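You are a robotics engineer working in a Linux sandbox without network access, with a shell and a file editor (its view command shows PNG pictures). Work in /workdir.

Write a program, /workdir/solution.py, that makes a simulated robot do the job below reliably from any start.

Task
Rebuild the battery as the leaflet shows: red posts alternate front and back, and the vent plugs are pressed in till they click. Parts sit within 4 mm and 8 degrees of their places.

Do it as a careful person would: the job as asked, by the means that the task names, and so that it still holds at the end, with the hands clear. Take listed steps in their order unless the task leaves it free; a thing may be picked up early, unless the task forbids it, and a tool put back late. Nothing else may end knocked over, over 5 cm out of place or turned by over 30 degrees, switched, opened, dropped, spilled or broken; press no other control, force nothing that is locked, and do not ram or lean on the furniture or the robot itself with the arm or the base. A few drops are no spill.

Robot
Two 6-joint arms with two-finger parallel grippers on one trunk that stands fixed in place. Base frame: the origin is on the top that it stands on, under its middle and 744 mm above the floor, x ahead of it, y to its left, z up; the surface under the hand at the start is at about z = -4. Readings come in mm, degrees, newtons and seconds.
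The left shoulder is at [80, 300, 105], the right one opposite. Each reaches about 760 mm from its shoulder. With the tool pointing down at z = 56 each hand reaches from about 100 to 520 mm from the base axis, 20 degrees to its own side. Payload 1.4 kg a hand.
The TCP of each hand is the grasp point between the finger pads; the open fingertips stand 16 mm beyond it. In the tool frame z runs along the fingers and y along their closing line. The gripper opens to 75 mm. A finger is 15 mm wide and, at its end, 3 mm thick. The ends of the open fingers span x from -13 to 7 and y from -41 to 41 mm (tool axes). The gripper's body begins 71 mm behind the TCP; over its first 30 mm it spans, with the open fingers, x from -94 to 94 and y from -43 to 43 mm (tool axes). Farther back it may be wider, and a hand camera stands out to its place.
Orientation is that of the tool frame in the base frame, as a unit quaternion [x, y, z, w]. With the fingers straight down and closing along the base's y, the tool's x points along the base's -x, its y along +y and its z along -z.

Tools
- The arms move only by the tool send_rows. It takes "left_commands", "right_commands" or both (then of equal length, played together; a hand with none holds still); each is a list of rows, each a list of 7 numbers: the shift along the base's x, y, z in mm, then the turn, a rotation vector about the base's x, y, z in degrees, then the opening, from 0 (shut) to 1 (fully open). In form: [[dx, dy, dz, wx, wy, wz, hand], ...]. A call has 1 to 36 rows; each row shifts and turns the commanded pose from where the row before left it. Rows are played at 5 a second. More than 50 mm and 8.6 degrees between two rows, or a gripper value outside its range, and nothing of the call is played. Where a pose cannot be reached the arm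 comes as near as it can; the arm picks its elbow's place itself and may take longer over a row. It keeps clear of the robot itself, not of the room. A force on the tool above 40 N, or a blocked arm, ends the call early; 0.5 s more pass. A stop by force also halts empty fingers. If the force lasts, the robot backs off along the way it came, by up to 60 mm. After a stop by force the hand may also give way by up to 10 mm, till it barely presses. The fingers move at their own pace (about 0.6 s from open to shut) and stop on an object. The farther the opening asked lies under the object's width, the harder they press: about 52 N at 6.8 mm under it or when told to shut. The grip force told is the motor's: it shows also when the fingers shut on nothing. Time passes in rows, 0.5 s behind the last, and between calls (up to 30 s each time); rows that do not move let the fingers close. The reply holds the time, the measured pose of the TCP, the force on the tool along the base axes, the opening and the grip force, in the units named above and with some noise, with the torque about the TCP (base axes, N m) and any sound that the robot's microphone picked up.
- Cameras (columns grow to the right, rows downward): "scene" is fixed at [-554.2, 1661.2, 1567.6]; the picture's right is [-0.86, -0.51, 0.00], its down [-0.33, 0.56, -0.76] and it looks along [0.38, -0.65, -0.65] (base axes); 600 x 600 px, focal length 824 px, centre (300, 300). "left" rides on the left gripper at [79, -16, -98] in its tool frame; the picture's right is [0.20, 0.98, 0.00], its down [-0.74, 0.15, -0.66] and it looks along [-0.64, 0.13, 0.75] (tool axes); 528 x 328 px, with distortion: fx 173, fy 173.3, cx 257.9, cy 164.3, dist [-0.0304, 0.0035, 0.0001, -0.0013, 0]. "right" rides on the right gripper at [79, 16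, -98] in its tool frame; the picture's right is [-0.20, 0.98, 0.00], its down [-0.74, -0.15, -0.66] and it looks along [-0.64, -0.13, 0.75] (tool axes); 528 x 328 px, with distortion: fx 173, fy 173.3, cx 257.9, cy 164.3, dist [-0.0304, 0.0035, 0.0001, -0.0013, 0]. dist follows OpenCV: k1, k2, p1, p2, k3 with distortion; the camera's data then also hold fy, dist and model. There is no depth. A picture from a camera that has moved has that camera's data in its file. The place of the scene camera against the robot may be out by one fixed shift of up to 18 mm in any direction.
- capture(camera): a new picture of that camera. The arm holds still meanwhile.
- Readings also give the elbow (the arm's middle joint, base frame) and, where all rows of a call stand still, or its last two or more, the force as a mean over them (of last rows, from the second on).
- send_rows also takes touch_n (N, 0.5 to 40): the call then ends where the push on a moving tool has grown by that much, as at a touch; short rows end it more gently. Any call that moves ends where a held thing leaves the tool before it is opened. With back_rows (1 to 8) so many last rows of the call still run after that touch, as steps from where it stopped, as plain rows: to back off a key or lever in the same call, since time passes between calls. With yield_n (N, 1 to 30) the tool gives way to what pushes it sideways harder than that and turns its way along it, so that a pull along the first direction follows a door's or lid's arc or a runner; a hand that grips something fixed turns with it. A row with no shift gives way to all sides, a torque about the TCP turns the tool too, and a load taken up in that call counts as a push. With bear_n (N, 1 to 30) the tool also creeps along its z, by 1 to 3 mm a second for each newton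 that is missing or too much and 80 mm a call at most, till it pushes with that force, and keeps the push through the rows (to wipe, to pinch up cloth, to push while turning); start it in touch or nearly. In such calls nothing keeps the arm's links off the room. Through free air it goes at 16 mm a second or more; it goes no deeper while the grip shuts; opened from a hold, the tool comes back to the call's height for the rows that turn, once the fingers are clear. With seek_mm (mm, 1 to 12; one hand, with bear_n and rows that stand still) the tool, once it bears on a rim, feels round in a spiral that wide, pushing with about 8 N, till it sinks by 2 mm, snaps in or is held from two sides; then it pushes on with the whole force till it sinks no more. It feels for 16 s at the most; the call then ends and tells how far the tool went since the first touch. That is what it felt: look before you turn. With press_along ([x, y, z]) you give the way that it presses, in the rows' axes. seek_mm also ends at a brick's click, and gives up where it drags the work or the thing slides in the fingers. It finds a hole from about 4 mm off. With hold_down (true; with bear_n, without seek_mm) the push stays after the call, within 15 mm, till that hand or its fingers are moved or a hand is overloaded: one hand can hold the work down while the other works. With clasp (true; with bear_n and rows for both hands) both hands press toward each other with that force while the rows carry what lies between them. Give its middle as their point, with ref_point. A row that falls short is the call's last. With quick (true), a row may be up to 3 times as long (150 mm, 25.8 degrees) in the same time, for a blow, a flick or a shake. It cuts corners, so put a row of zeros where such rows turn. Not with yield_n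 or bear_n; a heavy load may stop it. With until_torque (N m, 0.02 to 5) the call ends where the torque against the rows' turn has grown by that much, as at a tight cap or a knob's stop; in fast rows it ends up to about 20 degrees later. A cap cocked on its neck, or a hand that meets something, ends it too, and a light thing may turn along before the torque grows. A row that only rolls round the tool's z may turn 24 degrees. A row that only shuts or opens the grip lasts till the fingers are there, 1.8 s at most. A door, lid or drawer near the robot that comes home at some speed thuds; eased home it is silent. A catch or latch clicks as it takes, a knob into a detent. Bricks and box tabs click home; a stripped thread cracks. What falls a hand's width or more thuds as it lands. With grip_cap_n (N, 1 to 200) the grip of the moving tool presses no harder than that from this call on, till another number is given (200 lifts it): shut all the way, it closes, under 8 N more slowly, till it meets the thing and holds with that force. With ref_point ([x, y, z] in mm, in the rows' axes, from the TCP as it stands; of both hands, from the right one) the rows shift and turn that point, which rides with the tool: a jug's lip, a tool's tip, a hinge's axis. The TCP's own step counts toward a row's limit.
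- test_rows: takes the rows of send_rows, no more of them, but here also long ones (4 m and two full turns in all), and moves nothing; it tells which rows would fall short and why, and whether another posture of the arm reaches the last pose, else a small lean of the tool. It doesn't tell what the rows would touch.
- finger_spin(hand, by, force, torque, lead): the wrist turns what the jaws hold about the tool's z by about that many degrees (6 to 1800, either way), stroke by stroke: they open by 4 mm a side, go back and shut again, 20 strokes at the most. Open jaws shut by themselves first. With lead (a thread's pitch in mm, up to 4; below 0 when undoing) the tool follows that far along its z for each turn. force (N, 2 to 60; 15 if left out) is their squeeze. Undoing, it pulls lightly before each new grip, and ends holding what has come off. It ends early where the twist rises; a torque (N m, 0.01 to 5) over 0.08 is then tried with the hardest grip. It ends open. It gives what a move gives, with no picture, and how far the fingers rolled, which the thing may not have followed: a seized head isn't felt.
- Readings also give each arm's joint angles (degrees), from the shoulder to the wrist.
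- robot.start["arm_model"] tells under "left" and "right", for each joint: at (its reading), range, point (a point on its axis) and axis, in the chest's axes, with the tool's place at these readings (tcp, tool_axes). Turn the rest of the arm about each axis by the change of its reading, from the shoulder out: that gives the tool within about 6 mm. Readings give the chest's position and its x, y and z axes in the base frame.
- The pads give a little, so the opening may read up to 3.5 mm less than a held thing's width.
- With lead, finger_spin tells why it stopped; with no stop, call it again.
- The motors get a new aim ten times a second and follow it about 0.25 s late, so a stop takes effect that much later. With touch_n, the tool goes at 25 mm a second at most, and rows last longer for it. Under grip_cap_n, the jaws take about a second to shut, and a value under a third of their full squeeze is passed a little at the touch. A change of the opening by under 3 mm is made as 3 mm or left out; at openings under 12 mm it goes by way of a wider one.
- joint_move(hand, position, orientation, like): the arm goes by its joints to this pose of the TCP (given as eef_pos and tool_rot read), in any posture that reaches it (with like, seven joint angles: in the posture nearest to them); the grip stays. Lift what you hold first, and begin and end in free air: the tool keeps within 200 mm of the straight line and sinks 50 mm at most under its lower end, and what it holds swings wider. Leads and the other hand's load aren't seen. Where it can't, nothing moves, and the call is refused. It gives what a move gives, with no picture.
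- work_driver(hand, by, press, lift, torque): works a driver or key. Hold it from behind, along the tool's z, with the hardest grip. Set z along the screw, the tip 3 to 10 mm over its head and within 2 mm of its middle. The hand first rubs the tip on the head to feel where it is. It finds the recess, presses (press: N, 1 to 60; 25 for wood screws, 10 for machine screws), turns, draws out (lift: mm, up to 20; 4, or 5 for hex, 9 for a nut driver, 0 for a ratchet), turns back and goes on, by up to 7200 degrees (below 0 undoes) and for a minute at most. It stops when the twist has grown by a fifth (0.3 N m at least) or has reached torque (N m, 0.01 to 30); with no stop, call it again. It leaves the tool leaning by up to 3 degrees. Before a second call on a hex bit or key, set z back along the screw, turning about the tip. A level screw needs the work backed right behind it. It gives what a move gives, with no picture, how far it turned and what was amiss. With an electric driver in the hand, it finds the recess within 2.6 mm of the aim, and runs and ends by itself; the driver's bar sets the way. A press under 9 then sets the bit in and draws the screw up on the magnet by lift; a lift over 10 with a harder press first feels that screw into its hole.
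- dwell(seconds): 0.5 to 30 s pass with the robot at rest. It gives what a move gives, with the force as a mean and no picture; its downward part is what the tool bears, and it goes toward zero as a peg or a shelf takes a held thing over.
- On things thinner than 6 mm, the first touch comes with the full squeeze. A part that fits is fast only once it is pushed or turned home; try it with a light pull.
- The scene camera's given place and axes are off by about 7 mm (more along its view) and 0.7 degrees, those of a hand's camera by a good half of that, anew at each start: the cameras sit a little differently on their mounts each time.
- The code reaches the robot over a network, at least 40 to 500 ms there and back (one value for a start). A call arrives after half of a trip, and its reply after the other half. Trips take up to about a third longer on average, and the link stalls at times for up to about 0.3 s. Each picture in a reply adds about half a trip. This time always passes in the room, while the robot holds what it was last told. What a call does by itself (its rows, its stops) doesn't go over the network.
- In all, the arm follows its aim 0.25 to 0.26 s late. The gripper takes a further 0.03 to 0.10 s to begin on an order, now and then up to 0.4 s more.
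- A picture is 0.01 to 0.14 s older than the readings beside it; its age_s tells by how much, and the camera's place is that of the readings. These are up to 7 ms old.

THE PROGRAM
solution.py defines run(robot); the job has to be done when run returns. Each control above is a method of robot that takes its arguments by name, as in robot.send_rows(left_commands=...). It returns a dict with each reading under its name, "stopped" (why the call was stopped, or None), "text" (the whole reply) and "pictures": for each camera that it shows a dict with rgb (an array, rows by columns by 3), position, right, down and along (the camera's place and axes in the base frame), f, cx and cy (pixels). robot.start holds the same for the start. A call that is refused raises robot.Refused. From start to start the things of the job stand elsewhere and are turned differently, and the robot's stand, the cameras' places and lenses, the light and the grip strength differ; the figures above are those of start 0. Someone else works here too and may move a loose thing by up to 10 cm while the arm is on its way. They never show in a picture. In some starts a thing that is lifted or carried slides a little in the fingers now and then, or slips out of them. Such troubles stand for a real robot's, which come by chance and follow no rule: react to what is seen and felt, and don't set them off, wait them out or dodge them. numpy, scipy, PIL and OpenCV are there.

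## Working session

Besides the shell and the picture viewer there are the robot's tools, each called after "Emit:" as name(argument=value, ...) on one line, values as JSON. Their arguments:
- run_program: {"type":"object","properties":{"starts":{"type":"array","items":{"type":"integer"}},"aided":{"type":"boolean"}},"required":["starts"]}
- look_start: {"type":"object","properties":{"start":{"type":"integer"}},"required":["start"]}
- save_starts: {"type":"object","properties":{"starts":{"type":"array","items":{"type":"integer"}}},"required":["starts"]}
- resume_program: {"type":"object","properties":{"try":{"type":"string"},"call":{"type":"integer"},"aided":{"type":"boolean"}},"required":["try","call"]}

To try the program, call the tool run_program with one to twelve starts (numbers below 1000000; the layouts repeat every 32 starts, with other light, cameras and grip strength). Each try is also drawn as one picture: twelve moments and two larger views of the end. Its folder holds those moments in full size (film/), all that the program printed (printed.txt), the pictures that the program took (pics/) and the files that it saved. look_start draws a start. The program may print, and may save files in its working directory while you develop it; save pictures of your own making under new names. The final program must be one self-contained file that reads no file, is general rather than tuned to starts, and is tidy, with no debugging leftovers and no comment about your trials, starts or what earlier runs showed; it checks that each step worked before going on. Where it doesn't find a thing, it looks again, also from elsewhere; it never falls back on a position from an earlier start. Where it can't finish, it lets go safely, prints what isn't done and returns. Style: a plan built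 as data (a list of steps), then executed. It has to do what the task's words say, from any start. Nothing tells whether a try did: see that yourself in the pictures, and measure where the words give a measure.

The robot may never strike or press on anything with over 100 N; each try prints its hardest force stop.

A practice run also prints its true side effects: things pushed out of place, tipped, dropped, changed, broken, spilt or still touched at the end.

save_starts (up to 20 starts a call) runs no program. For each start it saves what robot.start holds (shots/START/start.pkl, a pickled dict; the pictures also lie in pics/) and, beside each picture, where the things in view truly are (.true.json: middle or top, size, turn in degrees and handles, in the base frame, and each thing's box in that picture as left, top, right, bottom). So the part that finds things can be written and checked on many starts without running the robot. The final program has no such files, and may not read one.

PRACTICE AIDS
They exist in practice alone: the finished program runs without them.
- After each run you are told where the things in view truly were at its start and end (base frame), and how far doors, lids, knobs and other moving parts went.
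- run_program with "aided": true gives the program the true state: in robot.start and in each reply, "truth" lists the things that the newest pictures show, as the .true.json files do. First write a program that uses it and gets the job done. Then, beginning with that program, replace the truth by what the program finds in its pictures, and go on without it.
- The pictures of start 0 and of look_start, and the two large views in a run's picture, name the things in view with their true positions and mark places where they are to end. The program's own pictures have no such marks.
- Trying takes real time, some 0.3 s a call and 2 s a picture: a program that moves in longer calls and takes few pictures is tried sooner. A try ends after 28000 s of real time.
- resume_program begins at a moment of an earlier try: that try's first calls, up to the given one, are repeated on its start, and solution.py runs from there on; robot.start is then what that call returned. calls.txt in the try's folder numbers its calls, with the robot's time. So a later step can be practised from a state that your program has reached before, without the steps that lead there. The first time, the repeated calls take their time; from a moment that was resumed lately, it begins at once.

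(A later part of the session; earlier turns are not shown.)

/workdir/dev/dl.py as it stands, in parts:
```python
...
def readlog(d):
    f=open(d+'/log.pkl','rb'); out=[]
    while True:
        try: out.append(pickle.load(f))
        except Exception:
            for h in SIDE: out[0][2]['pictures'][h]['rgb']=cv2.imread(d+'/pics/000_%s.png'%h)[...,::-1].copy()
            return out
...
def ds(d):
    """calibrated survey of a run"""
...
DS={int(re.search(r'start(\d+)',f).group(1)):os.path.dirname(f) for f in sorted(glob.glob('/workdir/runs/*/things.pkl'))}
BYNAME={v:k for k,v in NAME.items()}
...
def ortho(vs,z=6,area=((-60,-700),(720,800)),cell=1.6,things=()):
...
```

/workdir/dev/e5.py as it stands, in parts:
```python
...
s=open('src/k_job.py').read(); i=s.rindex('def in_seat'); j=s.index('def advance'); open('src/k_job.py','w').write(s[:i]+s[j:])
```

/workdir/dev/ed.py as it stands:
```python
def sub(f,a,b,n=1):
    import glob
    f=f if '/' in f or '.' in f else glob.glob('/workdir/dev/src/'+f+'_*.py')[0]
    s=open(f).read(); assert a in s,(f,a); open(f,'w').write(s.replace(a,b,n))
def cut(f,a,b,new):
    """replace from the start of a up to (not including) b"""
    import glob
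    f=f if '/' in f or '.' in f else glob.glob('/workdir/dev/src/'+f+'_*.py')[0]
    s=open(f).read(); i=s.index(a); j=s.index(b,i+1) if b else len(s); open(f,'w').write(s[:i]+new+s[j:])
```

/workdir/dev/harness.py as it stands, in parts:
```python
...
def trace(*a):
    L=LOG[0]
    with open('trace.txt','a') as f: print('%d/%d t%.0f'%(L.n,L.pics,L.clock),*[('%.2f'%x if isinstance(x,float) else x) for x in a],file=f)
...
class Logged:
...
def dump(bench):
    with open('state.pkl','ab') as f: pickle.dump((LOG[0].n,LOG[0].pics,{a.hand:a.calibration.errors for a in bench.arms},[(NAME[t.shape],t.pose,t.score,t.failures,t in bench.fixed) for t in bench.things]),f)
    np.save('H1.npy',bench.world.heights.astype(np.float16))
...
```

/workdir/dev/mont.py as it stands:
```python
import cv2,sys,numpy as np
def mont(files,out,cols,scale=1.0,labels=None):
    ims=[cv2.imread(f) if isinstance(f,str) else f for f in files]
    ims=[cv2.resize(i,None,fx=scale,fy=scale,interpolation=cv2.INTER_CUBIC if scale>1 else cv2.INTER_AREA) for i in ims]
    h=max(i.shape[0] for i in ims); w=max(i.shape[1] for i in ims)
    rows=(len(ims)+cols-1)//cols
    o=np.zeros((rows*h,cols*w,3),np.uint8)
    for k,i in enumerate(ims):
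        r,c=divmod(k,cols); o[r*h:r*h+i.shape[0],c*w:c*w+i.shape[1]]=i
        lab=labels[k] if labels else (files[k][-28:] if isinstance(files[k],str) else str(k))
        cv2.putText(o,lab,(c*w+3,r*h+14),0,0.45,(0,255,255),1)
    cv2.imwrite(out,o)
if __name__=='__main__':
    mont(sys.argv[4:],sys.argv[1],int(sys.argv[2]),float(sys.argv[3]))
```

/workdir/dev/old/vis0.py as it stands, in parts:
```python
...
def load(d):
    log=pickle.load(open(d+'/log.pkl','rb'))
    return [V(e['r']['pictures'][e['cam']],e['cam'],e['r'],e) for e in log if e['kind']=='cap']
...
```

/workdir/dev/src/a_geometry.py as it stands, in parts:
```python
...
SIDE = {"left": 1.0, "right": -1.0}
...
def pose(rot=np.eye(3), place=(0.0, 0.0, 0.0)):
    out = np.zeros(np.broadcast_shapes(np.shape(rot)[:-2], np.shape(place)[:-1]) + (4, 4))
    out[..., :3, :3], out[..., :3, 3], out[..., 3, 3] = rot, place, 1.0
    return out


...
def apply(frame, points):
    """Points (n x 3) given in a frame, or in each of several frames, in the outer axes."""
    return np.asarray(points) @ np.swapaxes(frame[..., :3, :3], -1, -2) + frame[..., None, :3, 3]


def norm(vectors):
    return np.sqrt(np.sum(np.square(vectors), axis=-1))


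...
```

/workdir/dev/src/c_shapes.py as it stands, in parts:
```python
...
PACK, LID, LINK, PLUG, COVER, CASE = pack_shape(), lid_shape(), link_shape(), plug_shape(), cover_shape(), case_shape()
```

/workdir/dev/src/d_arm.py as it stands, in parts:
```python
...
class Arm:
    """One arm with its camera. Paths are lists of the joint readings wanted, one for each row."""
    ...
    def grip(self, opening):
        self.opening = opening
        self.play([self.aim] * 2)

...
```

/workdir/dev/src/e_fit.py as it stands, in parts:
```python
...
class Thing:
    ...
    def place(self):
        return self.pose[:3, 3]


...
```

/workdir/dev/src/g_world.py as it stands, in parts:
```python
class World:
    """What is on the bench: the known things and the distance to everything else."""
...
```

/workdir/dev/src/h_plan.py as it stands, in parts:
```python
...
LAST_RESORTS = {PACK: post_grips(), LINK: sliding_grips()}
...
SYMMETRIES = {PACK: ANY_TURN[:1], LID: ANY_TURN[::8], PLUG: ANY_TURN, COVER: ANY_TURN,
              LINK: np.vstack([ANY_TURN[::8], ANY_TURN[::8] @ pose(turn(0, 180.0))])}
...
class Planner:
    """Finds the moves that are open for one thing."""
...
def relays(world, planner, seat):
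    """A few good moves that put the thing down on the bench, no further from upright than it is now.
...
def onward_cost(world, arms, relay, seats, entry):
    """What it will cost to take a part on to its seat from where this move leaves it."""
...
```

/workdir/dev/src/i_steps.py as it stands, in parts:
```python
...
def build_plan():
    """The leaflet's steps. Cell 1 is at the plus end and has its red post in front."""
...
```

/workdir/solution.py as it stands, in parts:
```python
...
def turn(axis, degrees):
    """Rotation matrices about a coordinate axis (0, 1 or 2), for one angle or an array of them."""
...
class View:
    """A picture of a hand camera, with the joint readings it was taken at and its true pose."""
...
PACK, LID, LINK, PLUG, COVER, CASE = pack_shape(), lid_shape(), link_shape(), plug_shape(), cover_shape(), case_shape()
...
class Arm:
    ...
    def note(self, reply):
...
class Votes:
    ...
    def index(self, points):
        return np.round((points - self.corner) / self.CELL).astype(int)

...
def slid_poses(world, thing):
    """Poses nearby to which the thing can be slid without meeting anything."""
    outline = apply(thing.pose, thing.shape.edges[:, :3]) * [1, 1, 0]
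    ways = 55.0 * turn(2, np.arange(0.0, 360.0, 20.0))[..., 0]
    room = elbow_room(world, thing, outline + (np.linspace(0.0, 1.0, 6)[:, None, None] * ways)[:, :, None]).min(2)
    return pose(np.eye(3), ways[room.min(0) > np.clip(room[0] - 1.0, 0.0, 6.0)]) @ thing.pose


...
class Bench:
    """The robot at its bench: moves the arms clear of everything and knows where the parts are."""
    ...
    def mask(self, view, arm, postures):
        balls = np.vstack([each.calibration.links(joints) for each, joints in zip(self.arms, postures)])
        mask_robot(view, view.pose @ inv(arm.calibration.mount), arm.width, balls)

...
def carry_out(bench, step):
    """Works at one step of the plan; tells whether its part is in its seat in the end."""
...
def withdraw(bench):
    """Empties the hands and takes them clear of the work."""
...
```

```bash
cd /workdir/dev; cat q54.py; cat q65.py; python3 q54.py ../runs/034_start7 1 64 126,-251,5,90; sed -n 1,140p src/d_arm.py
```

```text
from dl import *
# crops of a place from pictures lo..hi of a run: RUN lo hi x y z [r]
d='/workdir/runs/'+sys.argv[1]; lo,hi=map(int,sys.argv[2:4]); vs,cal=loadrun(d,hi); Ps,err,G=pickle.load(open(d+'/cal.pkl','rb'))
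for h in SIDE: cal[h].errors=err[h]
vs=vs[lo-1:]
for v in vs: v.pose=cal[v.hand].true_tool(v.joints)@cal[v.hand].mount
masks(vs,cal); ims=[];lab=[]
for a in sys.argv[4:]:
  p=np.array(a.split(','),float); r=int(p[3]) if len(p)>3 else 50; p=p[:3]
  for v in nearest_views(vs,p,6):
    c=v.project(p).astype(int); x0,y0=np.clip(c-r,0,[528-2*r,328-2*r]); ims.append(crop(v.rgb,x0,y0,x0+2*r,y0+2*r,130/r,.7,0,[v.project(p)])); lab.append('%d'%(vs.index(v)+lo))
mont(ims,'/workdir/view/a.png',6,1,lab)
from dl import *
class R: 
    Refused=Exception
s=int(sys.argv[1]); p=np.array(sys.argv[2].split(','),float); d=DS[s]; R.start=readlog(d)[0][2]; b=Bench(R); Ps,err,G=pickle.load(open(d+'/cal.pkl','rb'))
for a in b.arms: a.calibration.errors=err[a.hand]
th=[t for t in things_of(s) if t.shape is not PACK]; w=World(th,np.load(d+'/H.npy')); t=min(th,key=lambda t:norm(t.place[:2]-p)); print(t.place,t.pose[:3,0])
arm=b.arms[0]; out=[]
gs=[]
for side in (-1,1):
  for lean in (-15,-8,0,8,15):
    for c in (104,112,120,128):
      for tilt in fan(60,10):
        for g in pinches((side*14.5,0,0),[c],[tilt],(0,),16.,8.,9.,lean): g.info=(side,lean,c,tilt); gs.append(g)
for g in gs:
    T=(t.pose@g.tool)[None]
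    pc=posture_costs(arm,T,T,g.opening)[0]
    if not np.isfinite(pc): continue
    j=arm.joints_for(T); hull=gripper_hull(g.opening); pts=apply(T,hull[:,:3])
    out.append((arm_room(w,arm,j,g.opening,hull,[t])[0],w.room(pts,hull[:,3],[t])[0],(norm(pts[...,:2]-[80,-300])-hull[:,3]).min()-52,body_margin('left',j,g.opening)[0],pc,*g.info,*T[0,:3,2],*T[0,:3,1]))
out=np.array(out); print('room world beside body posture cost width | place | z | y'); print(out[np.argsort(-out[:,0])[:14]].round(1))


# --------------------------------------------------------------------------------------------------
# The arms
# --------------------------------------------------------------------------------------------------

# Cross sections of a finger from its tip to its root: z, x of its back, x of its front, thickness.
FINGER = np.array([[14.0, -6.0, 6.5, 2.5], [-15.0, -35.0, 7.5, 7.0], [-39.0, -60.0, 7.5, 17.0],
                   [-54.0, -95.0, 7.5, 23.5], [-72.0, -95.0, 8.0, 23.5]])
# Balls that the robot keeps off its upper arm's axis: centre, radius, and the finger that each goes with.
GRIPPER_BALLS = np.array([[-75, 0, -70, 93, 0], [85, -22, -112, 67, 0], [-42, 0, -151, 80, 0], [-20, 0, -80, 88, 0],
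                          [-19, 0, -57, 94, 1], [-19, 0, -57, 94, -1]], float)
# The same for the robot's body; all but the last two are on both sides of the gripper.
BODY_BALLS = np.array([[-2, 9, 6, 9, 1], [-81, 50, -62, 17, 0], [-13, 41, -46, 25, 0], [-59, 0, -83, 39, 0],
                       [84, -17, -112, 17, 0], [32, 0, -121, 18, 0]], float)
LINK_RADIUS = 48.0
DEAD_BAND = np.array([0.35, 0.65, 0.55, 0.5, 0.45, 0.35])   # degrees by which friction holds a joint back
STIFFNESS = np.array([1.4, 1.8, 1.4, 0.17, 0.17, 0.17])     # N m for each degree that a joint lags


def gripper_shape(opening):
    """The gripper's body and fingers in tool axes, as far as they hide things."""
    shape = Shape(0.0)
    shape.wedge(np.array([(x, y, z) for x in (-95.0, 9.0) for y in (-50.0, 50.0) for z in (-67.0, -130.0)]))
    for side in (-1.0, 1.0):
        sections = [[(x, side * (opening / 2 + y), z) for x in (back, front) for y in (0.0, thickness)]
                    for z, back, front, thickness in FINGER]
        for near, far in zip(sections, sections[1:]):
            shape.wedge(np.array(near + far))
    return shape


def link_balls(hand, joints):
    """Centres of balls of LINK_RADIUS that cover the arm from its shoulder to its wrist."""
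    points, axes, _ = arm_chain(hand, joints)
    shoulder, elbow, knuckle, wrist = (points[..., k, None, :] for k in (1, 2, 3, 4))
    crook = elbow + 55.0 * unit(np.cross(knuckle - elbow, axes[..., 1, None, :]))
    shares = np.linspace(0.0, 1.0, 8)[:, None]
    return np.concatenate([shoulder + shares * (elbow - shoulder), crook + shares * (knuckle - crook),
                           (knuckle + wrist) / 2, wrist, wrist + 48.0 * axes[..., 4, None, :]], -2)


def fold_margin(hand, joints, opening):
    """Degrees by which the elbow may yet bend before the robot keeps the gripper off the upper arm."""
    margin, bent = np.full(joints.shape[:-1], 20.0), joints[..., 2] > 112.0
    points, _, tools = arm_chain(hand, joints[bent])
    balls = apply(tools, GRIPPER_BALLS[:, :3] * [1, SIDE[hand], 1]) - points[:, 1, None]
    apart = (np.broadcast_to(opening, bent.shape)[bent] / 2 - 12.0)[:, None] * GRIPPER_BALLS[:, 4]
    balls, along = balls + apart[..., None] * tools[:, None, :3, 1], unit(points[:, 2] - points[:, 1])[:, None]
    gaps = norm(balls - along * np.maximum(np.sum(balls * along, -1, keepdims=True), 0.0)) - GRIPPER_BALLS[:, 3]
    margin[bent] = gaps.min(1) / 4.5
    return margin


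def body_margin(hand, joints, opening):
    """Millimetres that the hand may yet go before the robot keeps it off the arms' feet and the pole between them."""
    balls = np.vstack([BODY_BALLS, BODY_BALLS[:-2] * [1, -1, 1, 1, -1]])
    centres = (balls[:, :3] + np.outer(balls[:, 4], [0.0, opening / 2, 0.0])) * [1, SIDE[hand], 1]
    x, y, z = np.concatenate([apply(forward(hand, joints), centres), link_balls(hand, joints)[:, 10:]], 1).T
    aside = np.abs(np.abs(y) - 300.0)
    foot = box_distance(np.abs(x - 66.0) - 25.0, aside - 104.0, z + 0.21 * aside - 80.0)
    socket, pole = box_distance(np.hypot(x, y) - 49.0, z - 50.0), np.hypot(0.93 * x + 0.35 * z - 32.0, y) - 20.0
    return (np.min([foot, socket, pole], 0).T - np.append(balls[:, 3], [37.0] * 9)).min(1)


class Mishap(Exception):
    """Something did not go as planned."""


class Arm:
    """One arm with its camera. Paths are lists of the joint readings wanted, one for each row."""

    def __init__(self, robot, hand):
        self.robot, self.hand = robot, hand
        self.calibration = Calibration(hand, robot.start)
        self.opening, self.load, self.held, self.bias = FULL_OPENING, 0.0, np.eye(4), np.zeros(6)
        self.light, self.clicked, self.partner = np.log([110.0, 110.0, 110.0]), False, None
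        self.note(robot.start)
        self.aim, self.command, self.adrift = self.joints, forward(hand, self.joints), False

    def note(self, reply):
        hand = self.hand
        told = pose(Rotation.from_quat(reply[hand + "_tool_rot"]).as_matrix(), reply[hand + "_eef_pos"])
        self.joints, self.width = inverse(hand, told), reply[hand + "_grip_width"]
        self.holding = self.opening == 0.0 and self.width > 4.0 and reply[hand + "_grip_force"] > 8.0
        heard = reply.get("text", "").partition("heard:")[2]
        self.clicked = (self.clicked or "snap" in heard or "click" in heard) and "pop" not in heard
        if interruption(reply):
            self.aim, self.command, self.adrift, self.bias = self.joints, told, True, np.zeros(6)

    def tool_at(self, joints):
        return self.calibration.true_tool(joints, self.load)

    @property
    def tool(self):
        return self.tool_at(self.joints)

    @property
    def target(self):
        return self.tool_at(self.aim)

    @property
    def miss(self):
        return difference(self.target, self.tool)

    def joints_for(self, tool):
        return self.calibration.reading_for(tool, self.load)

    def eased(self, tools, opening, spare):
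        """These poses (n x 4 x 4), tilted outward where the arm is stretched or the wrist at its stop,
        and shifted outward where the arm is folded too far, till so many degrees are to spare."""
        outward = unit((tools[:, :3, 3] - arm_base(self.hand)) * [1, 1, 0])
        for _ in range(20):
            joints = self.joints_for(tools)
            strained = np.minimum(joints[:, 2:3] - JOINT_LOW[2], JOINT_HIGH[3] - joints[:, 3:4]) < spare
            folded = fold_margin(self.hand, joints, opening)[:, None] < spare
            if not (strained | folded).any():
                break
            tools = nudged(tools, np.hstack([3.0 * outward * folded, 1.5 * np.cross(outward, UP) * strained]))
        return tools

    def near(self, tools):
        """Joint readings for a pose or several, eased as far as need be."""
        eased = self.eased(np.reshape(tools, (-1, 4, 4)), max(self.opening, self.width), 0.3)
        return self.joints_for(eased.reshape(tools.shape))

    def leaning(self, joints, newtons):
        """How far beyond these readings the soft joints must be sent to push the held part up so hard."""
        points, axes, tool = arm_chain(self.hand, joints)
        return 0.001 * newtons * np.cross(axes, apply(tool, self.held[None, :3, 3]) - points)[..., 2] / STIFFNESS

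    def commands_for(self, path):
        return forward(self.hand, np.clip(path + self.bias + self.leaning(path, 9.81 * self.load), *JOINT_STOPS))

    def rows_along(self, path):
        commands = self.commands_for(path)
        steps = difference(commands, np.concatenate([[self.command], commands[:-1]]))
        pieces = np.maximum(norm(steps[:, :3]) / 49.0, norm(steps[:, 3:]) / 8.4).astype(int) + 1
        self.aim, self.command = path[-1], commands[-1]
        return np.repeat(steps / pieces[:, None], pieces, 0)Traceback (most recent call last):
  File "/workdir/dev/q54.py", line 3, in <module>
    d='/workdir/runs/'+sys.argv[1]; lo,hi=map(int,sys.argv[2:4]); vs,cal=loadrun(d,hi); Ps,err,G=pickle.load(open(d+'/cal.pkl','rb'))
                                                                                                             ~~~~^^^^^^^^^^^^^^^^^^^
FileNotFoundError: [Errno 2] No such file or directory: '/workdir/runs/../runs/034_start7/cal.pkl'
```

```bash
cd /workdir/dev; python3 q54.py 030_start39 1 64 126,-251,5,70 126,-251,5,150; python3 - <<'E'
from dl import *
vs,cal,G=ds(39)
im=ortho(vs,6,((0,-480),(330,-60)),0.45)
cv2.imwrite('/workdir/view/b.png',im)
print(DS[7],DS[39])
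E
sed -n 140,260p src/d_arm.py
```

```text
/workdir/runs/027_start7 /workdir/runs/030_start39
        return np.repeat(steps / pieces[:, None], pieces, 0)

    def play(self, path, **options):
        play_together({self: np.asarray(path)}, **options)

    def line(self, tool, stride):
        """The path straight to a pose, in steps of at most stride mm."""
        step = difference(tool, self.target)
        count = int(max(norm(step[:3]), 4.0 * norm(step[3:])) / stride) + 1
        return unbroken(self.aim, self.near(nudged(self.target, np.outer(np.arange(1, count + 1) / count, step))))

    def creep(self, tool, stride):
        """Goes straight to a pose while a tremor keeps the joints' friction from bending the way."""
        path = self.line(tool, stride)
        sizes = np.append(np.ones(len(path)), [1.5, 1.3, 1.0, 0.7, 0.0])
        self.play(np.vstack([path, [path[-1]] * 5]) + tremor(sizes))

    def settle(self, tool, tolerance):
        """Comes to rest at a pose in free air: a fading tremor, and what is still missed goes into the bias."""
        path = self.line(tool, 25.0)
        for gain in (0.7, 0.5, 0.4):
            self.play(np.vstack([path, path[-1] + tremor([2.0, 1.7, 1.4, 1.1, 0.85, 0.6, 0.0])]))
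            path, miss = path[-1:], self.miss
            trace('   settle', miss, self.aim - self.joints)  #DEV
            if max(norm(miss[:3] * [1, 1, 0.6]), 0.8 * norm(miss[3:])) < tolerance:
                break
            self.learn(gain)

    def learn(self, gain):
        """Adds a share of what is missed to the bias, which may shift the tool by 12 mm at the most."""
        bias = self.bias + gain * (self.aim - self.joints)
        effect = difference(*forward(self.hand, [self.aim + bias, self.aim]))
        self.bias = bias * 12.0 / max(norm(effect * [1, 1, 1, 3, 3, 3]), 12.0)

    def grip(self, opening):
        self.opening = opening
        self.play([self.aim] * 2)

    def press(self, newtons):
        """Pushes the held part straight down, by degrees up to this force, and eases off at a click. Returns
        the force at hand: a tilted tool gives less, as the aim may lie only so far beyond where it is."""
        rest = self.aim
        lag = difference(*forward(self.hand, [rest + self.leaning(rest, 1.0), rest]))
        newtons = min(newtons, 95.0 / norm(lag[:3]), 18.5 / norm(lag[3:]))
        for force in np.linspace(0.0, newtons, round(newtons / 6.0) + 1)[1:]:
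            self.play(rest + self.leaning(rest, -force) + tremor([1.0, 1.0, 0.0]))
            trace('   press', force, difference(self.tool, self.tool_at(rest)), self.robot.last[self.hand + '_wrist_force'], self.clicked)  #DEV
            if self.clicked:
                break
        self.play(np.linspace(self.aim, rest + self.leaning(rest, -3.0), 4)[1:])
        return newtons

    def regain_command(self):
        """After a stop the robot's own aim is unknown; a move to a full pose sets it anew."""
        if self.adrift:
            here = self.commands_for(self.joints)
            with suppress(self.robot.Refused):
                reply = self.robot.joint_move(hand=self.hand, position=here[:3, 3].tolist(),
                                              orientation=Rotation.from_matrix(here[:3, :3]).as_quat().tolist())
                self.adrift, self.aim, self.command = False, self.joints, here
                self.take_reply(reply)

    def take_reply(self, reply):
        for arm in (self, self.partner):
            arm.note(reply)
        if interruption(reply):
            raise Mishap(interruption(reply))


def interruption(reply):
    """Why a call was cut short, if it was."""
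    if "out of reach" in reply.get("text", ""):
        return "the arm fell short"
    return (reply.get("stopped") or "").split(";")[0]


def unbroken(start, path):
    """The path up to where it jumps."""
    path = np.vstack([start, path])
    path = path[np.logical_and.accumulate(np.abs(np.diff(path, axis=0, prepend=path[:1])).max(1) < 30.0)]
    return path[1:] if len(path) > 1 else path


def tremor(sizes):
    """Joint offsets that alternate from row to row, in units of the play that friction leaves."""
    return np.outer((-1.0) ** np.arange(len(sizes), 0, -1) * sizes, DEAD_BAND * [1, 1, -1, 1, 1, 1])


def play_together(paths, **options):
    """Takes the arms along their paths."""
    leader, steps = next(iter(paths)), {arm: arm.rows_along(path) for arm, path in paths.items()}
    rows = {arm: np.zeros((max(map(len, steps.values())), 7)) for arm in paths}
    for arm, table in rows.items():
        table[:len(steps[arm]), :6], table[:, 6] = steps[arm], min(arm.opening / FULL_OPENING, 1.0)
    for first in range(0, len(table), 36):
        commands = {arm.hand + "_commands": table[first:first + 36].tolist() for arm, table in rows.items()}
        leader.take_reply(leader.robot.send_rows(**commands, **options))


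def joint_line(start, end, stride=40.0):
    """Joint readings from start (left out) to end, in steps of at most stride mm at the tool."""
    shares = np.linspace(0.0, 1.0, 41)
    tools = forward("left", start + shares[:, None] * (end - start))
    steps = difference(tools[1:], tools[:-1])
    way = np.cumsum(np.append(0.0, np.maximum(norm(steps[:, :3]), 5.8 * norm(steps[:, 3:])) + 1e-6))
    marks = np.linspace(0.0, way[-1], int(way[-1] / stride) + 2)[1:]
    return start + np.interp(marks, way, shares)[:, None] * (end - start)


def mask_robot(view, tool, opening, balls):
    """Marks the pixels of the view that its own gripper, or an arm's balls, may cover."""
    height, width = view.clear.shape
    rays = view.rays(np.mgrid[1.5:width:4, 1.5:height:4].T.reshape(-1, 2))
    centres = balls - view.pose[:3, 3]
    covered = (rays @ centres.T > np.sqrt(np.maximum(norm(centres) ** 2 - LINK_RADIUS ** 2, 1.0))).any(1)
    covered = cv2.resize(covered.reshape(-1, len(range(2, width, 4))).astype(np.uint8), (width, height))
    for corners in gripper_shape(opening).hulls:
        cv2.fillConvexPoly(covered, cv2.convexHull(np.round(view.project(apply(tool, corners))).astype(np.int32)), 1)
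    view.clear = 1 - cv2.dilate(covered, np.ones((5, 5)))
```

View /workdir/view/a.png

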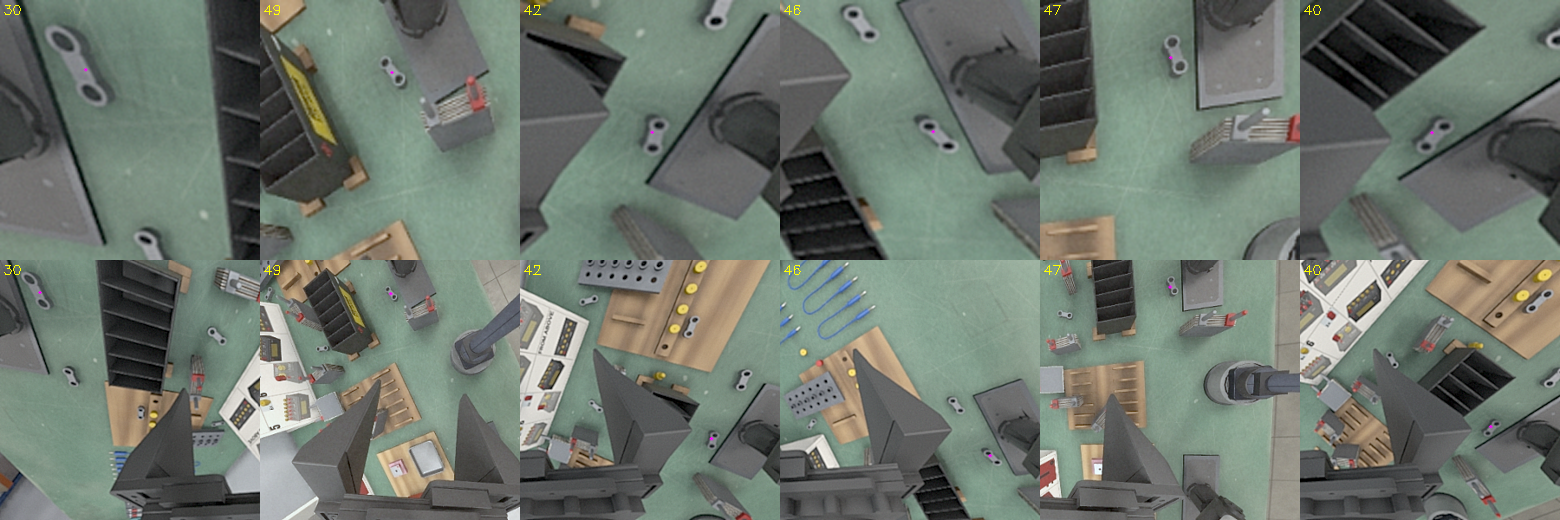

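View /workdir/view/b.png

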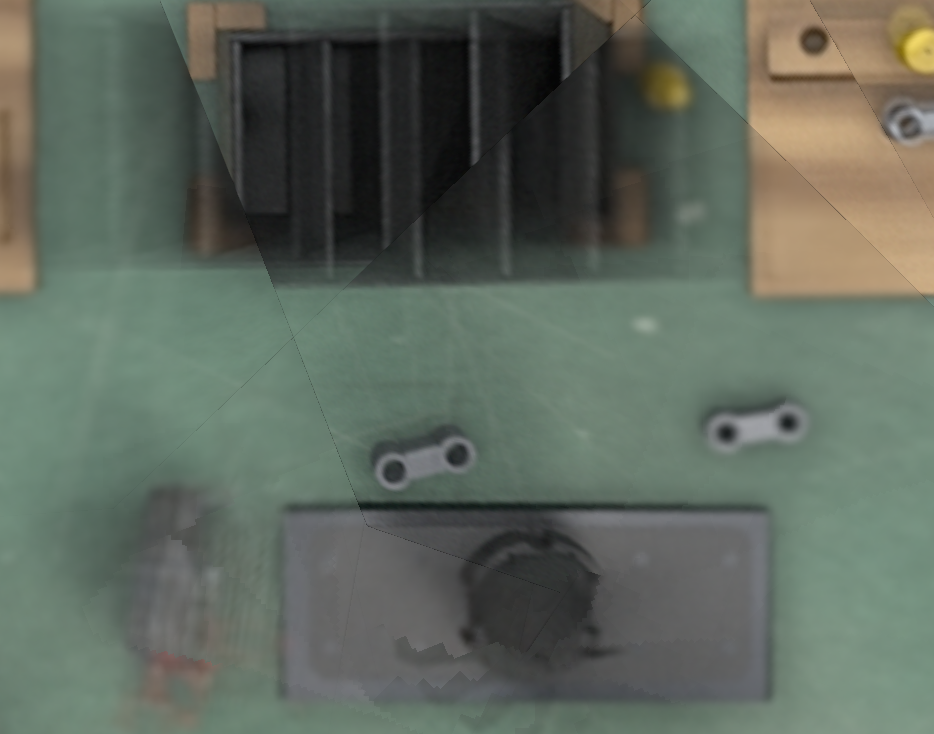

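```bash
cd /workdir/dev; ls; cat x4.py x5.py 2>/dev/null | head -60; grep -n "DONE" ../runs/030_start39/trace.txt | tail -3; sed -n '428,436p' ../runs/030_start39/calls.txt | cut -c1-150
```

```text
at.py
brief.sh
dl.py
e1.py
e2.py
e3.py
e4.py
e5.py
ed.py
harness.py
mont.py
o1
o1.txt
o2
o2.txt
old
q1.py
q10.py
q11.py
q12.py
q13.py
q14.py
q15.py
q16.py
q17.py
q18.py
q19.py
q2.py
q20.py
q21.py
q22.py
q23.py
q24.py
q25.py
q26.py
q27.py
q28.py
q29.py
q3.py
q30.py
q31.py
q32.py
q33.py
q34.py
q35.py
q36.py
q37.py
q38.py
q39.py
q4.py
q40.py
q41.py
q42.py
q43.py
q44.py
q45.py
q46.py
q47.py
q5.py
q50.py
q51.py
q52.py
q53.py
q54.py
q55.py
q56.py
q57.py
q58.py
q59.py
q6.py
q60.py
q61.py
q62.py
q63.py
q64.py
q65.py
q66.py
q7.py
q8.py
q9.py
sn.py
sn2.py
src
surv.py
x1.py
x2.py
x3.py
x4.py
x5.py
x6.py
x7.py
LIMIT=3000
def run(robot):
    h='left' if 'start16' in os.getcwd() else 'right'
    a=Arm(robot,h); out=[]; t0=time.time(); a.grip(25.)
    for pitch in (88,82,74,66,58,48,36):
      for lean in (0,12,-12,24,-24,36,-36,48,-48,60,-60):
        for roll in (0,15,-15,30,-30,45,-45,65,-65,90,-90,115,-115):
            sh,el=np.meshgrid(np.arange(-60,75,.1),np.linspace(112,172,32))
            Q=np.stack([0*sh,sh,el,0*sh+pitch,0*sh+lean*SIDE[h],0*sh+roll*SIDE[h]],-1)
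            p0=forward(h,Q[:,600])[:,:3,3]-[80,0,105]; z=105+p0[:,2:]*np.cos(np.radians(sh))-p0[:,:1]*np.sin(np.radians(sh))
            ok=np.logical_and.accumulate(z.min(1)<16); q=Q[np.arange(32),np.argmax(z<16,1)][ok]
            if len(q)<3: continue
            path=np.vstack([np.linspace(a.aim,q[0],5)[1:],q]); cm=forward(h,path)
            st=difference(cm,np.concatenate([[a.command],cm[:-1]]))
            try: r=robot.test_rows(**{h+'_commands':np.column_stack([st,np.ones(len(st))/3]).tolist()})
            except robot.Refused as e: r={'text':'REFUSED '+str(e)}
            out.append((h,path,r['text']))
    pickle.dump(out,open('tests.pkl','wb'))
LIMIT=130; ATTEMPTS=6; SURVEYS=0
def run(robot):
    robot=Logged(robot); bench=Bench(robot); s=cached(bench); plan=build_plan()
    for t in bench.loose(PACK):
        if tilt_to_go(PACK,t.pose)<35: t.failures=[('x',np.eye(4))]*9
    KINDS[PACK]=replace(KINDS[PACK],count=1)
    try:
        print(carry_out(bench, plan[2]))
        withdraw(bench)
    except BaseException: trace(traceback.format_exc())
    dump(bench); print('cpu %.0f'%time.process_time(),'MB',resource.getrusage(0).ru_maxrss//1024)
250:400/139 t671 DONE link of cells 2 and 3
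265:416/142 t700 DONE link of cells 3 and 4
280:433/145 t740 DONE link of cells 4 and 5
428 731.9 s send_rows
429 734.1 s send_rows
430 737.3 s send_rows
431 738.5 s send_rows
432 739.7 s send_rows
433 739.7 s capture
434 746.5 s send_rows
435 753.7 s send_rows
436 753.8 s capture
```

```bash
cd /workdir/dev; cat > q67.py <<'E'
from dl import *
class FR:
    def __init__(s,d): s.start=readlog(d)[0][2]
def state(d,n):
    f=open(d+'/state.pkl','rb')
    while True:
        st=pickle.load(f)
        if st[0]>=n: break
    r=FR(d); arms=[Arm(r,h) for h in SIDE]
    for a in arms: a.calibration.errors=st[2][a.hand]
    th=[Thing(BYNAME[a],b,c) for a,b,c,_,fx in st[3]]; fixed=[t for t,x in zip(th,st[3]) if x[4]]
    return arms,th,fixed,World(th,np.load(d+'/H.npy'))
if __name__=='__main__':
  for d,n in (('/workdir/runs/030_start39',433),('/workdir/runs/027_start7',0)):
    arms,th,fixed,W=state(d,n)
    if n==0: th[:]=[t for t in th if t.shape is not PACK]
    t=min([t for t in th if t.shape is LINK],key=lambda t:norm(t.place[:2]-[125,-250])); st=build_plan()[11]; seat=th[0].pose@st.seat
    print(t.place,t.pose[:3,0]); print('direct',[(a.hand,len(g),c.min()) for a,g,c in Planner(W,arms,t).starts])
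    P=Planner(W,arms,t,grips=LAST_RESORTS)
    for a,g,c in P.starts:
        for k in np.argsort(c)[:8]:
            T=t.pose@g[k].tool; print(a.hand,'%.1f'%c[k],apply(T,[[0,0,14]])[0],'z',T[:3,2],'x',T[:3,0])
    for m in relays(W,P,seat):
        T=t.pose@m.grip.tool; print('move %.1f'%m.cost,m.goal[:3,3],apply(T,[[0,0,14]])[0],T[:3,2],T[:3,0],'onward %.1f'%onward_cost(W,arms,m,seat@SYMMETRIES[LINK],st.entry))
    print('map of best start cost')
    for x in range(125,200,15):
        o=''
        for y in range(-250,-90,15):
            u=Thing(LINK,pose(t.pose[:3,:3],(x,y,t.place[2]))); s=Planner(W,arms,u,[t]).starts
            o+='%9s'%('/'.join('%s%.0f'%(a.hand[0],c.min()) for a,g,c in s) or '-')
        print(x,o)
E
time python3 q67.py
```

```text
[ 124.52 -249.63    5.3 ] [-0.25  0.97  0.  ]
direct []
left 15.5 [ 116.87 -220.22    3.93] z [ 0.1  -0.39 -0.91] x [-0.97 -0.25  0.  ]
left 16.2 [ 109.92 -254.01    3.93] z [-0.06 -0.4  -0.91] x [-0.99  0.14  0.  ]
left 16.6 [ 117.17 -220.12    3.96] z [ 0.3  -0.33 -0.89] x [-0.93 -0.33 -0.19]
left 16.8 [ 116.94 -220.48    4.08] z [ 0.15 -0.57 -0.81] x [-0.97 -0.25  0.  ]
left 16.8 [ 116.68 -219.93    3.83] z [-0.03 -0.21 -0.98] x [-0.99  0.14  0.  ]
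left 17.2 [ 109.88 -254.28    4.08] z [-0.08 -0.58 -0.81] x [-0.99  0.14  0.  ]
left 17.6 [ 139.56 -246.61    4.11] z [ 0.35 -0.5  -0.79] x [-0.92 -0.36 -0.17]
left 17.8 [ 116.91 -220.52    4.11] z [ 0.13 -0.6  -0.79] x [-0.99  0.01 -0.17]
right 19.6 [ 116.87 -220.22    3.93] z [ 0.1  -0.39 -0.91] x [-0.97 -0.25  0.  ]
right 22.2 [ 135.91 -232.57    4.11] z [ 0.35 -0.5  -0.79] x [-0.92 -0.36 -0.17]
right 22.9 [ 116.65 -220.06    3.86] z [-0.04 -0.29 -0.96] x [-0.81 -0.56  0.2 ]
right 23.1 [ 135.66 -232.69    4.11] z [ 0.18 -0.58 -0.79] x [-0.85 -0.49  0.17]
right 25.6 [ 116.94 -220.48    4.08] z [ 0.15 -0.57 -0.81] x [-0.97 -0.25  0.  ]
right 27.3 [ 116.91 -219.87    3.83] z [ 0.13 -0.17 -0.98] x [-0.8 -0.6  0. ]
right 27.7 [ 116.64 -220.23    3.93] z [-0.06 -0.4  -0.91] x [-0.99  0.14  0.  ]
right 27.9 [ 116.83 -220.29    3.96] z [ 0.07 -0.44 -0.89] x [-0.83 -0.52  0.19]
move 40.1 [ 134.07 -303.79    5.3 ] [ 116.91 -220.52    4.11] [ 0.13 -0.6  -0.79] [-0.99  0.01 -0.17] onward 38.8
map of best start cost
125         -      l47      l32   l9/r35    l5/r4    l4/r3    l3/r2    l2/r2    l2/r2    l1/r1    l1/r1
140       r50  l38/r37  l28/r35    l8/r9    l5/r5    l5/r4    l4/r3    l3/r3    l2/r3    l1/r1    l1/r1
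155   l18/r16  l15/r15   l10/r9    l7/r7    l5/r6    l4/r4    l4/r4    l4/r3    l2/r3    l1/r1    l1/r1
170     l8/r5    l6/r4    l5/r5    l5/r5    l5/r4    l4/r4    l4/r4    l4/r4    l1/r3    l1/r3    l1/r1
185     l9/r6    l9/r6    l9/r5    l9/r5    l9/r5    l9/r4    l8/r4    l5/r3    l1/r3    l1/r3    l1/r1
[ 125.48 -249.87    4.85] [ 0.25 -0.97 -0.  ]
direct []
left 15.6 [ 117.84 -220.45    3.48] z [ 0.1  -0.39 -0.91] x [-0.97 -0.25  0.  ]
left 15.6 [ 117.65 -220.17    3.38] z [-0.03 -0.21 -0.98] x [-0.99  0.14  0.  ]
left 16.2 [ 110.88 -254.24    3.48] z [-0.06 -0.4  -0.91] x [-0.99  0.14  0.  ]
left 16.5 [ 117.61 -220.46    3.48] z [-0.06 -0.4  -0.91] x [-0.99  0.14  0.  ]
left 16.7 [ 118.14 -220.36    3.51] z [ 0.3  -0.33 -0.89] x [-0.93 -0.33 -0.19]
left 16.9 [ 117.91 -220.71    3.63] z [ 0.15 -0.57 -0.81] x [-0.97 -0.25  0.  ]
left 17.4 [ 117.92 -220.49    3.51] z [ 0.15 -0.42 -0.89] x [-0.98  0.05 -0.19]
left 17.5 [ 110.84 -254.51    3.63] z [-0.08 -0.58 -0.81] x [-0.99  0.14  0.  ]
right 19.6 [ 117.84 -220.45    3.48] z [ 0.1  -0.39 -0.91] x [-0.97 -0.25  0.  ]
right 19.7 [ 117.61 -220.77    3.66] z [-0.06 -0.61 -0.79] x [-0.98 -0.13  0.17]
right 21.5 [ 136.58 -232.92    3.63] z [ 0.15 -0.57 -0.81] x [-0.97 -0.25  0.  ]
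right 21.7 [ 136.63 -232.94    3.66] z [ 0.18 -0.58 -0.79] x [-0.85 -0.49  0.17]
right 21.8 [ 117.57 -220.73    3.63] z [-0.08 -0.58 -0.81] x [-0.99  0.14  0.  ]
right 21.8 [ 136.58 -232.7     3.51] z [ 0.15 -0.42 -0.89] x [-0.98  0.05 -0.19]
right 22.7 [ 117.63 -220.29    3.41] z [-0.04 -0.29 -0.96] x [-0.81 -0.55  0.2 ]
right 22.7 [ 136.55 -232.96    3.66] z [ 0.13 -0.6  -0.79] x [-0.99  0.01 -0.17]
move 49.9 [ 135.03 -304.03    4.85] [ 117.88 -220.76    3.66] [ 0.13 -0.6  -0.79] [-0.99  0.01 -0.17] onward 39.7
move 51.9 [ 152.98 -297.5     4.85] [ 117.92 -220.49    3.51] [ 0.15 -0.42 -0.89] [-0.98  0.05 -0.19] onward 7.8
move 53.7 [ 135.03 -195.7     4.85] [ 133.46 -280.77    3.66] [ 0.13 -0.6  -0.79] [-0.99  0.01 -0.17] onward 10.6
map of best start cost
125         -      l47      l30   l9/r21    l6/r4    l4/r3    l3/r3    l2/r2    l2/r2    l2/r2    l2/r2
140   l49/r47  l46/r39  l26/r32   l8/r10    l6/r5    l4/r5    l4/r4    l2/r4    l2/r4    l2/r2    l2/r2
155   l20/r15  l18/r14  l10/r10    l7/r7    l5/r5    l4/r4    l4/r4    l2/r4    l2/r4    l2/r2    l2/r2
170     l8/r6    l6/r6    l6/r6    l6/r6    l5/r5    l4/r4    l4/r4    l3/r4    l2/r4    l2/r2    l2/r2
185     l7/r5    l7/r4    l7/r4    l7/r4    l7/r4    l4/r4    l3/r4    l2/r4    l2/r4    l2/r4    l2/r2
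real	0m18.764s
user	0m18.261s
sys	0m0.196s
```

```bash
cd /workdir/dev; python3 - <<'E'
from ed import *
sub('h',"ways = 55.0 * turn(2, np.arange(0.0, 360.0, 20.0))[..., 0]","ways = np.kron([[30.0], [38.0], [46.0], [56.0]], turn(2, np.arange(0.0, 360.0, 15.0))[..., 0])")
E
sed -i 's/^    print(.map of best/    continue\n&/' q67.py; python3 q67.py | grep -v '^left\|^right'
cat > x8.py <<'E'
LIMIT=600
FROM,CALL='030_start39',433
def run(robot):
    d='/workdir/runs/'+FROM; now=robot.start; robot=Logged(robot); first=pickle.load(open(d+'/log.pkl','rb'))[2]
    for h in SIDE: first['pictures'][h]['rgb']=cv2.imread(d+'/pics/000_%s.png'%h)[...,::-1].copy()
    robot.start=first; bench=Bench(robot); f=open(d+'/state.pkl','rb')
    while True:
        st=pickle.load(f)
        if st[0]>=CALL: break
    Ps,err,GT[0]=pickle.load(open(d+'/cal.pkl','rb'))
    for a in bench.arms:
        a.calibration.errors=st[2][a.hand]; a.note(now); a.opening=a.width; a.aim=a.joints; a.adrift=True
    bench.things+=[Thing(BYNAME[x[0]],x[1],x[2]) for x in st[3]]; fx=[t for t,x in zip(bench.things,st[3]) if x[4]]
    bench.fixed=sorted(fx,key=lambda t:[CASE,PACK,LID,LINK,PLUG,COVER].index(t.shape)); bench.world=World(bench.things,np.load(d+'/H.npy'))
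    for k,P in enumerate(Ps):
        a=bench.arms[k%2]; v=View(a.hand,first['pictures'][a.hand],a.calibration,0.); v.pose=P; bench.mask(v,a,[b.joints for b in bench.arms]); bench.stations[a,k//2]=v
    plan=build_plan()[len(fx)-1:][:STEPS]
    try:
        while plan and carry_out(bench, plan[0]): trace('DONE',plan.pop(0).name); dump(bench)
        withdraw(bench)
    except BaseException: trace(traceback.format_exc())
STEPS=1
E
cat src/*.py harness.py x8.py > ../solution.py
```

```text
[ 124.52 -249.63    5.3 ] [-0.25  0.97  0.  ]
direct []
move 20.8 [ 139.52 -275.61    5.3 ] [ 116.94 -220.48    4.08] [ 0.15 -0.57 -0.81] [-0.97 -0.25  0.  ] onward 39.6
move 20.8 [ 132.29 -278.6     5.3 ] [ 116.94 -220.48    4.08] [ 0.15 -0.57 -0.81] [-0.97 -0.25  0.  ] onward 39.9
move 20.8 [ 134.36 -286.33    5.3 ] [ 116.94 -220.48    4.08] [ 0.15 -0.57 -0.81] [-0.97 -0.25  0.  ] onward 39.7
move 24.3 [ 124.52 -279.63    5.3 ] [ 116.94 -220.48    4.08] [ 0.15 -0.57 -0.81] [-0.97 -0.25  0.  ] onward 40.2
move 28.4 [ 143.52 -282.54    5.3 ] [ 116.95 -220.26    3.96] [ 0.15 -0.42 -0.89] [-0.98  0.05 -0.19] onward 39.4
move 31.0 [ 139.52 -275.61    5.3 ] [ 116.94 -220.48    4.08] [ 0.15 -0.57 -0.81] [-0.97 -0.25  0.  ] onward 39.6
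move 31.6 [ 136.43 -294.06    5.3 ] [ 116.95 -220.26    3.96] [ 0.15 -0.42 -0.89] [-0.98  0.05 -0.19] onward 38.8
move 35.0 [ 124.52 -287.63    5.3 ] [ 116.94 -220.48    4.08] [ 0.15 -0.57 -0.81] [-0.97 -0.25  0.  ] onward 40.1
move 35.3 [ 124.52 -295.63    5.3 ] [ 116.64 -220.23    3.93] [-0.06 -0.4  -0.91] [-0.99  0.14  0.  ] onward 40.1
move 40.1 [ 139.02 -303.72    5.3 ] [ 116.91 -220.52    4.11] [ 0.13 -0.6  -0.79] [-0.99  0.01 -0.17] onward 30.1
move 40.1 [ 124.52 -305.63    5.3 ] [ 116.91 -220.52    4.11] [ 0.13 -0.6  -0.79] [-0.99  0.01 -0.17] onward 40.1
move 41.3 [ 124.52 -193.63    5.3 ] [ 132.52 -280.53    4.11] [ 0.13 -0.6  -0.79] [-0.99  0.01 -0.17] onward 5.8
move 41.3 [ 124.52 -203.63    5.3 ] [ 132.52 -280.53    4.11] [ 0.13 -0.6  -0.79] [-0.99  0.01 -0.17] onward 36.8
move 41.3 [ 124.52 -211.63    5.3 ] [ 132.52 -280.53    4.11] [ 0.13 -0.6  -0.79] [-0.99  0.01 -0.17] onward 41.1
move 41.3 [ 124.52 -219.63    5.3 ] [ 132.52 -280.53    4.11] [ 0.13 -0.6  -0.79] [-0.99  0.01 -0.17] onward 41.0
move 41.3 [ 116.76 -220.65    5.3 ] [ 132.52 -280.53    4.11] [ 0.13 -0.6  -0.79] [-0.99  0.01 -0.17] onward 41.3
move 48.0 [ 147.52 -289.46    5.3 ] [ 116.95 -220.26    3.96] [ 0.15 -0.42 -0.89] [-0.98  0.05 -0.19] onward 20.9
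move 65.9 [ 147.52 -289.46    5.3 ] [ 116.99 -220.5     4.11] [ 0.18 -0.58 -0.79] [-0.85 -0.49  0.17] onward 20.9
move 67.0 [ 132.29 -278.6     5.3 ] [ 116.72 -220.64    4.19] [-0.   -0.67 -0.74] [-0.87 -0.36  0.33] onward 39.9
move 67.1 [ 143.52 -282.54    5.3 ] [ 116.99 -220.5     4.11] [ 0.18 -0.58 -0.79] [-0.85 -0.49  0.17] onward 39.4
move 67.2 [ 124.52 -279.63    5.3 ] [ 116.72 -220.64    4.19] [-0.   -0.67 -0.74] [-0.87 -0.36  0.33] onward 40.2
[ 125.48 -249.87    4.85] [ 0.25 -0.97 -0.  ]
direct []
move 18.6 [ 125.48 -287.87    4.85] [ 117.61 -220.46    3.48] [-0.06 -0.4  -0.91] [-0.99  0.14  0.  ] onward 40.2
move 18.6 [ 125.48 -279.87    4.85] [ 117.61 -220.46    3.48] [-0.06 -0.4  -0.91] [-0.99  0.14  0.  ] onward 40.2
move 18.7 [ 125.48 -295.87    4.85] [ 117.61 -220.46    3.48] [-0.06 -0.4  -0.91] [-0.99  0.14  0.  ] onward 40.2
move 26.8 [ 140.48 -275.85    4.85] [ 117.91 -220.71    3.63] [ 0.15 -0.57 -0.81] [-0.97 -0.25  0.  ] onward 19.7
move 26.8 [ 144.48 -282.77    4.85] [ 117.91 -220.71    3.63] [ 0.15 -0.57 -0.81] [-0.97 -0.25  0.  ] onward 13.2
move 26.8 [ 133.25 -278.84    4.85] [ 117.91 -220.71    3.63] [ 0.15 -0.57 -0.81] [-0.97 -0.25  0.  ] onward 38.8
move 26.8 [ 135.32 -286.57    4.85] [ 117.91 -220.71    3.63] [ 0.15 -0.57 -0.81] [-0.97 -0.25  0.  ] onward 33.2
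move 28.1 [ 125.48 -305.87    4.85] [ 117.57 -220.73    3.63] [-0.08 -0.58 -0.81] [-0.99  0.14  0.  ] onward 40.1
move 32.7 [ 148.48 -289.7     4.85] [ 117.91 -220.71    3.63] [ 0.15 -0.57 -0.81] [-0.97 -0.25  0.  ] onward 9.3
move 34.6 [ 140.48 -275.85    4.85] [ 117.91 -220.71    3.63] [ 0.15 -0.57 -0.81] [-0.97 -0.25  0.  ] onward 19.7
move 35.1 [ 137.39 -294.3     4.85] [ 117.92 -220.49    3.51] [ 0.15 -0.42 -0.89] [-0.98  0.05 -0.19] onward 27.6
move 44.9 [ 139.98 -303.96    4.85] [ 117.92 -220.49    3.51] [ 0.15 -0.42 -0.89] [-0.98  0.05 -0.19] onward 21.0
move 49.9 [ 125.48 -193.87    4.85] [ 133.46 -280.77    3.66] [ 0.13 -0.6  -0.79] [-0.99  0.01 -0.17] onward 4.9
move 49.9 [ 125.48 -203.87    4.85] [ 133.46 -280.77    3.66] [ 0.13 -0.6  -0.79] [-0.99  0.01 -0.17] onward 23.9
move 49.9 [ 125.48 -211.87    4.85] [ 133.46 -280.77    3.66] [ 0.13 -0.6  -0.79] [-0.99  0.01 -0.17] onward 29.2
move 49.9 [ 125.48 -219.87    4.85] [ 133.46 -280.77    3.66] [ 0.13 -0.6  -0.79] [-0.99  0.01 -0.17] onward 41.0
move 54.3 [ 153.48 -298.36    4.85] [ 117.92 -220.49    3.51] [ 0.15 -0.42 -0.89] [-0.98  0.05 -0.19] onward 7.6
move 57.5 [ 151.46 -234.87    4.85] [ 114.8  -268.57    3.66] [ 0.13 -0.6  -0.79] [-0.99  0.01 -0.17] onward 14.9
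move 61.0 [ 154.46 -242.1     4.85] [ 111.15 -254.53    3.66] [ 0.13 -0.6  -0.79] [-0.99  0.01 -0.17] onward 15.2
move 61.0 [ 155.48 -249.87    4.85] [ 111.15 -254.53    3.66] [ 0.13 -0.6  -0.79] [-0.99  0.01 -0.17] onward 15.4
move 61.1 [ 133.25 -278.84    4.85] [ 117.61 -220.77    3.66] [-0.06 -0.61 -0.79] [-0.98 -0.13  0.17] onward 38.8
move 66.4 [ 148.48 -289.7     4.85] [ 117.96 -220.74    3.66] [ 0.18 -0.58 -0.79] [-0.85 -0.49  0.17] onward 9.3
move 68.3 [ 144.48 -282.77    4.85] [ 117.96 -220.74    3.66] [ 0.18 -0.58 -0.79] [-0.85 -0.49  0.17] onward 13.2
move 75.1 [ 125.48 -279.87    4.85] [ 117.54 -220.67    3.59] [-0.1  -0.54 -0.83] [-0.83 -0.42  0.37] onward 40.2
```

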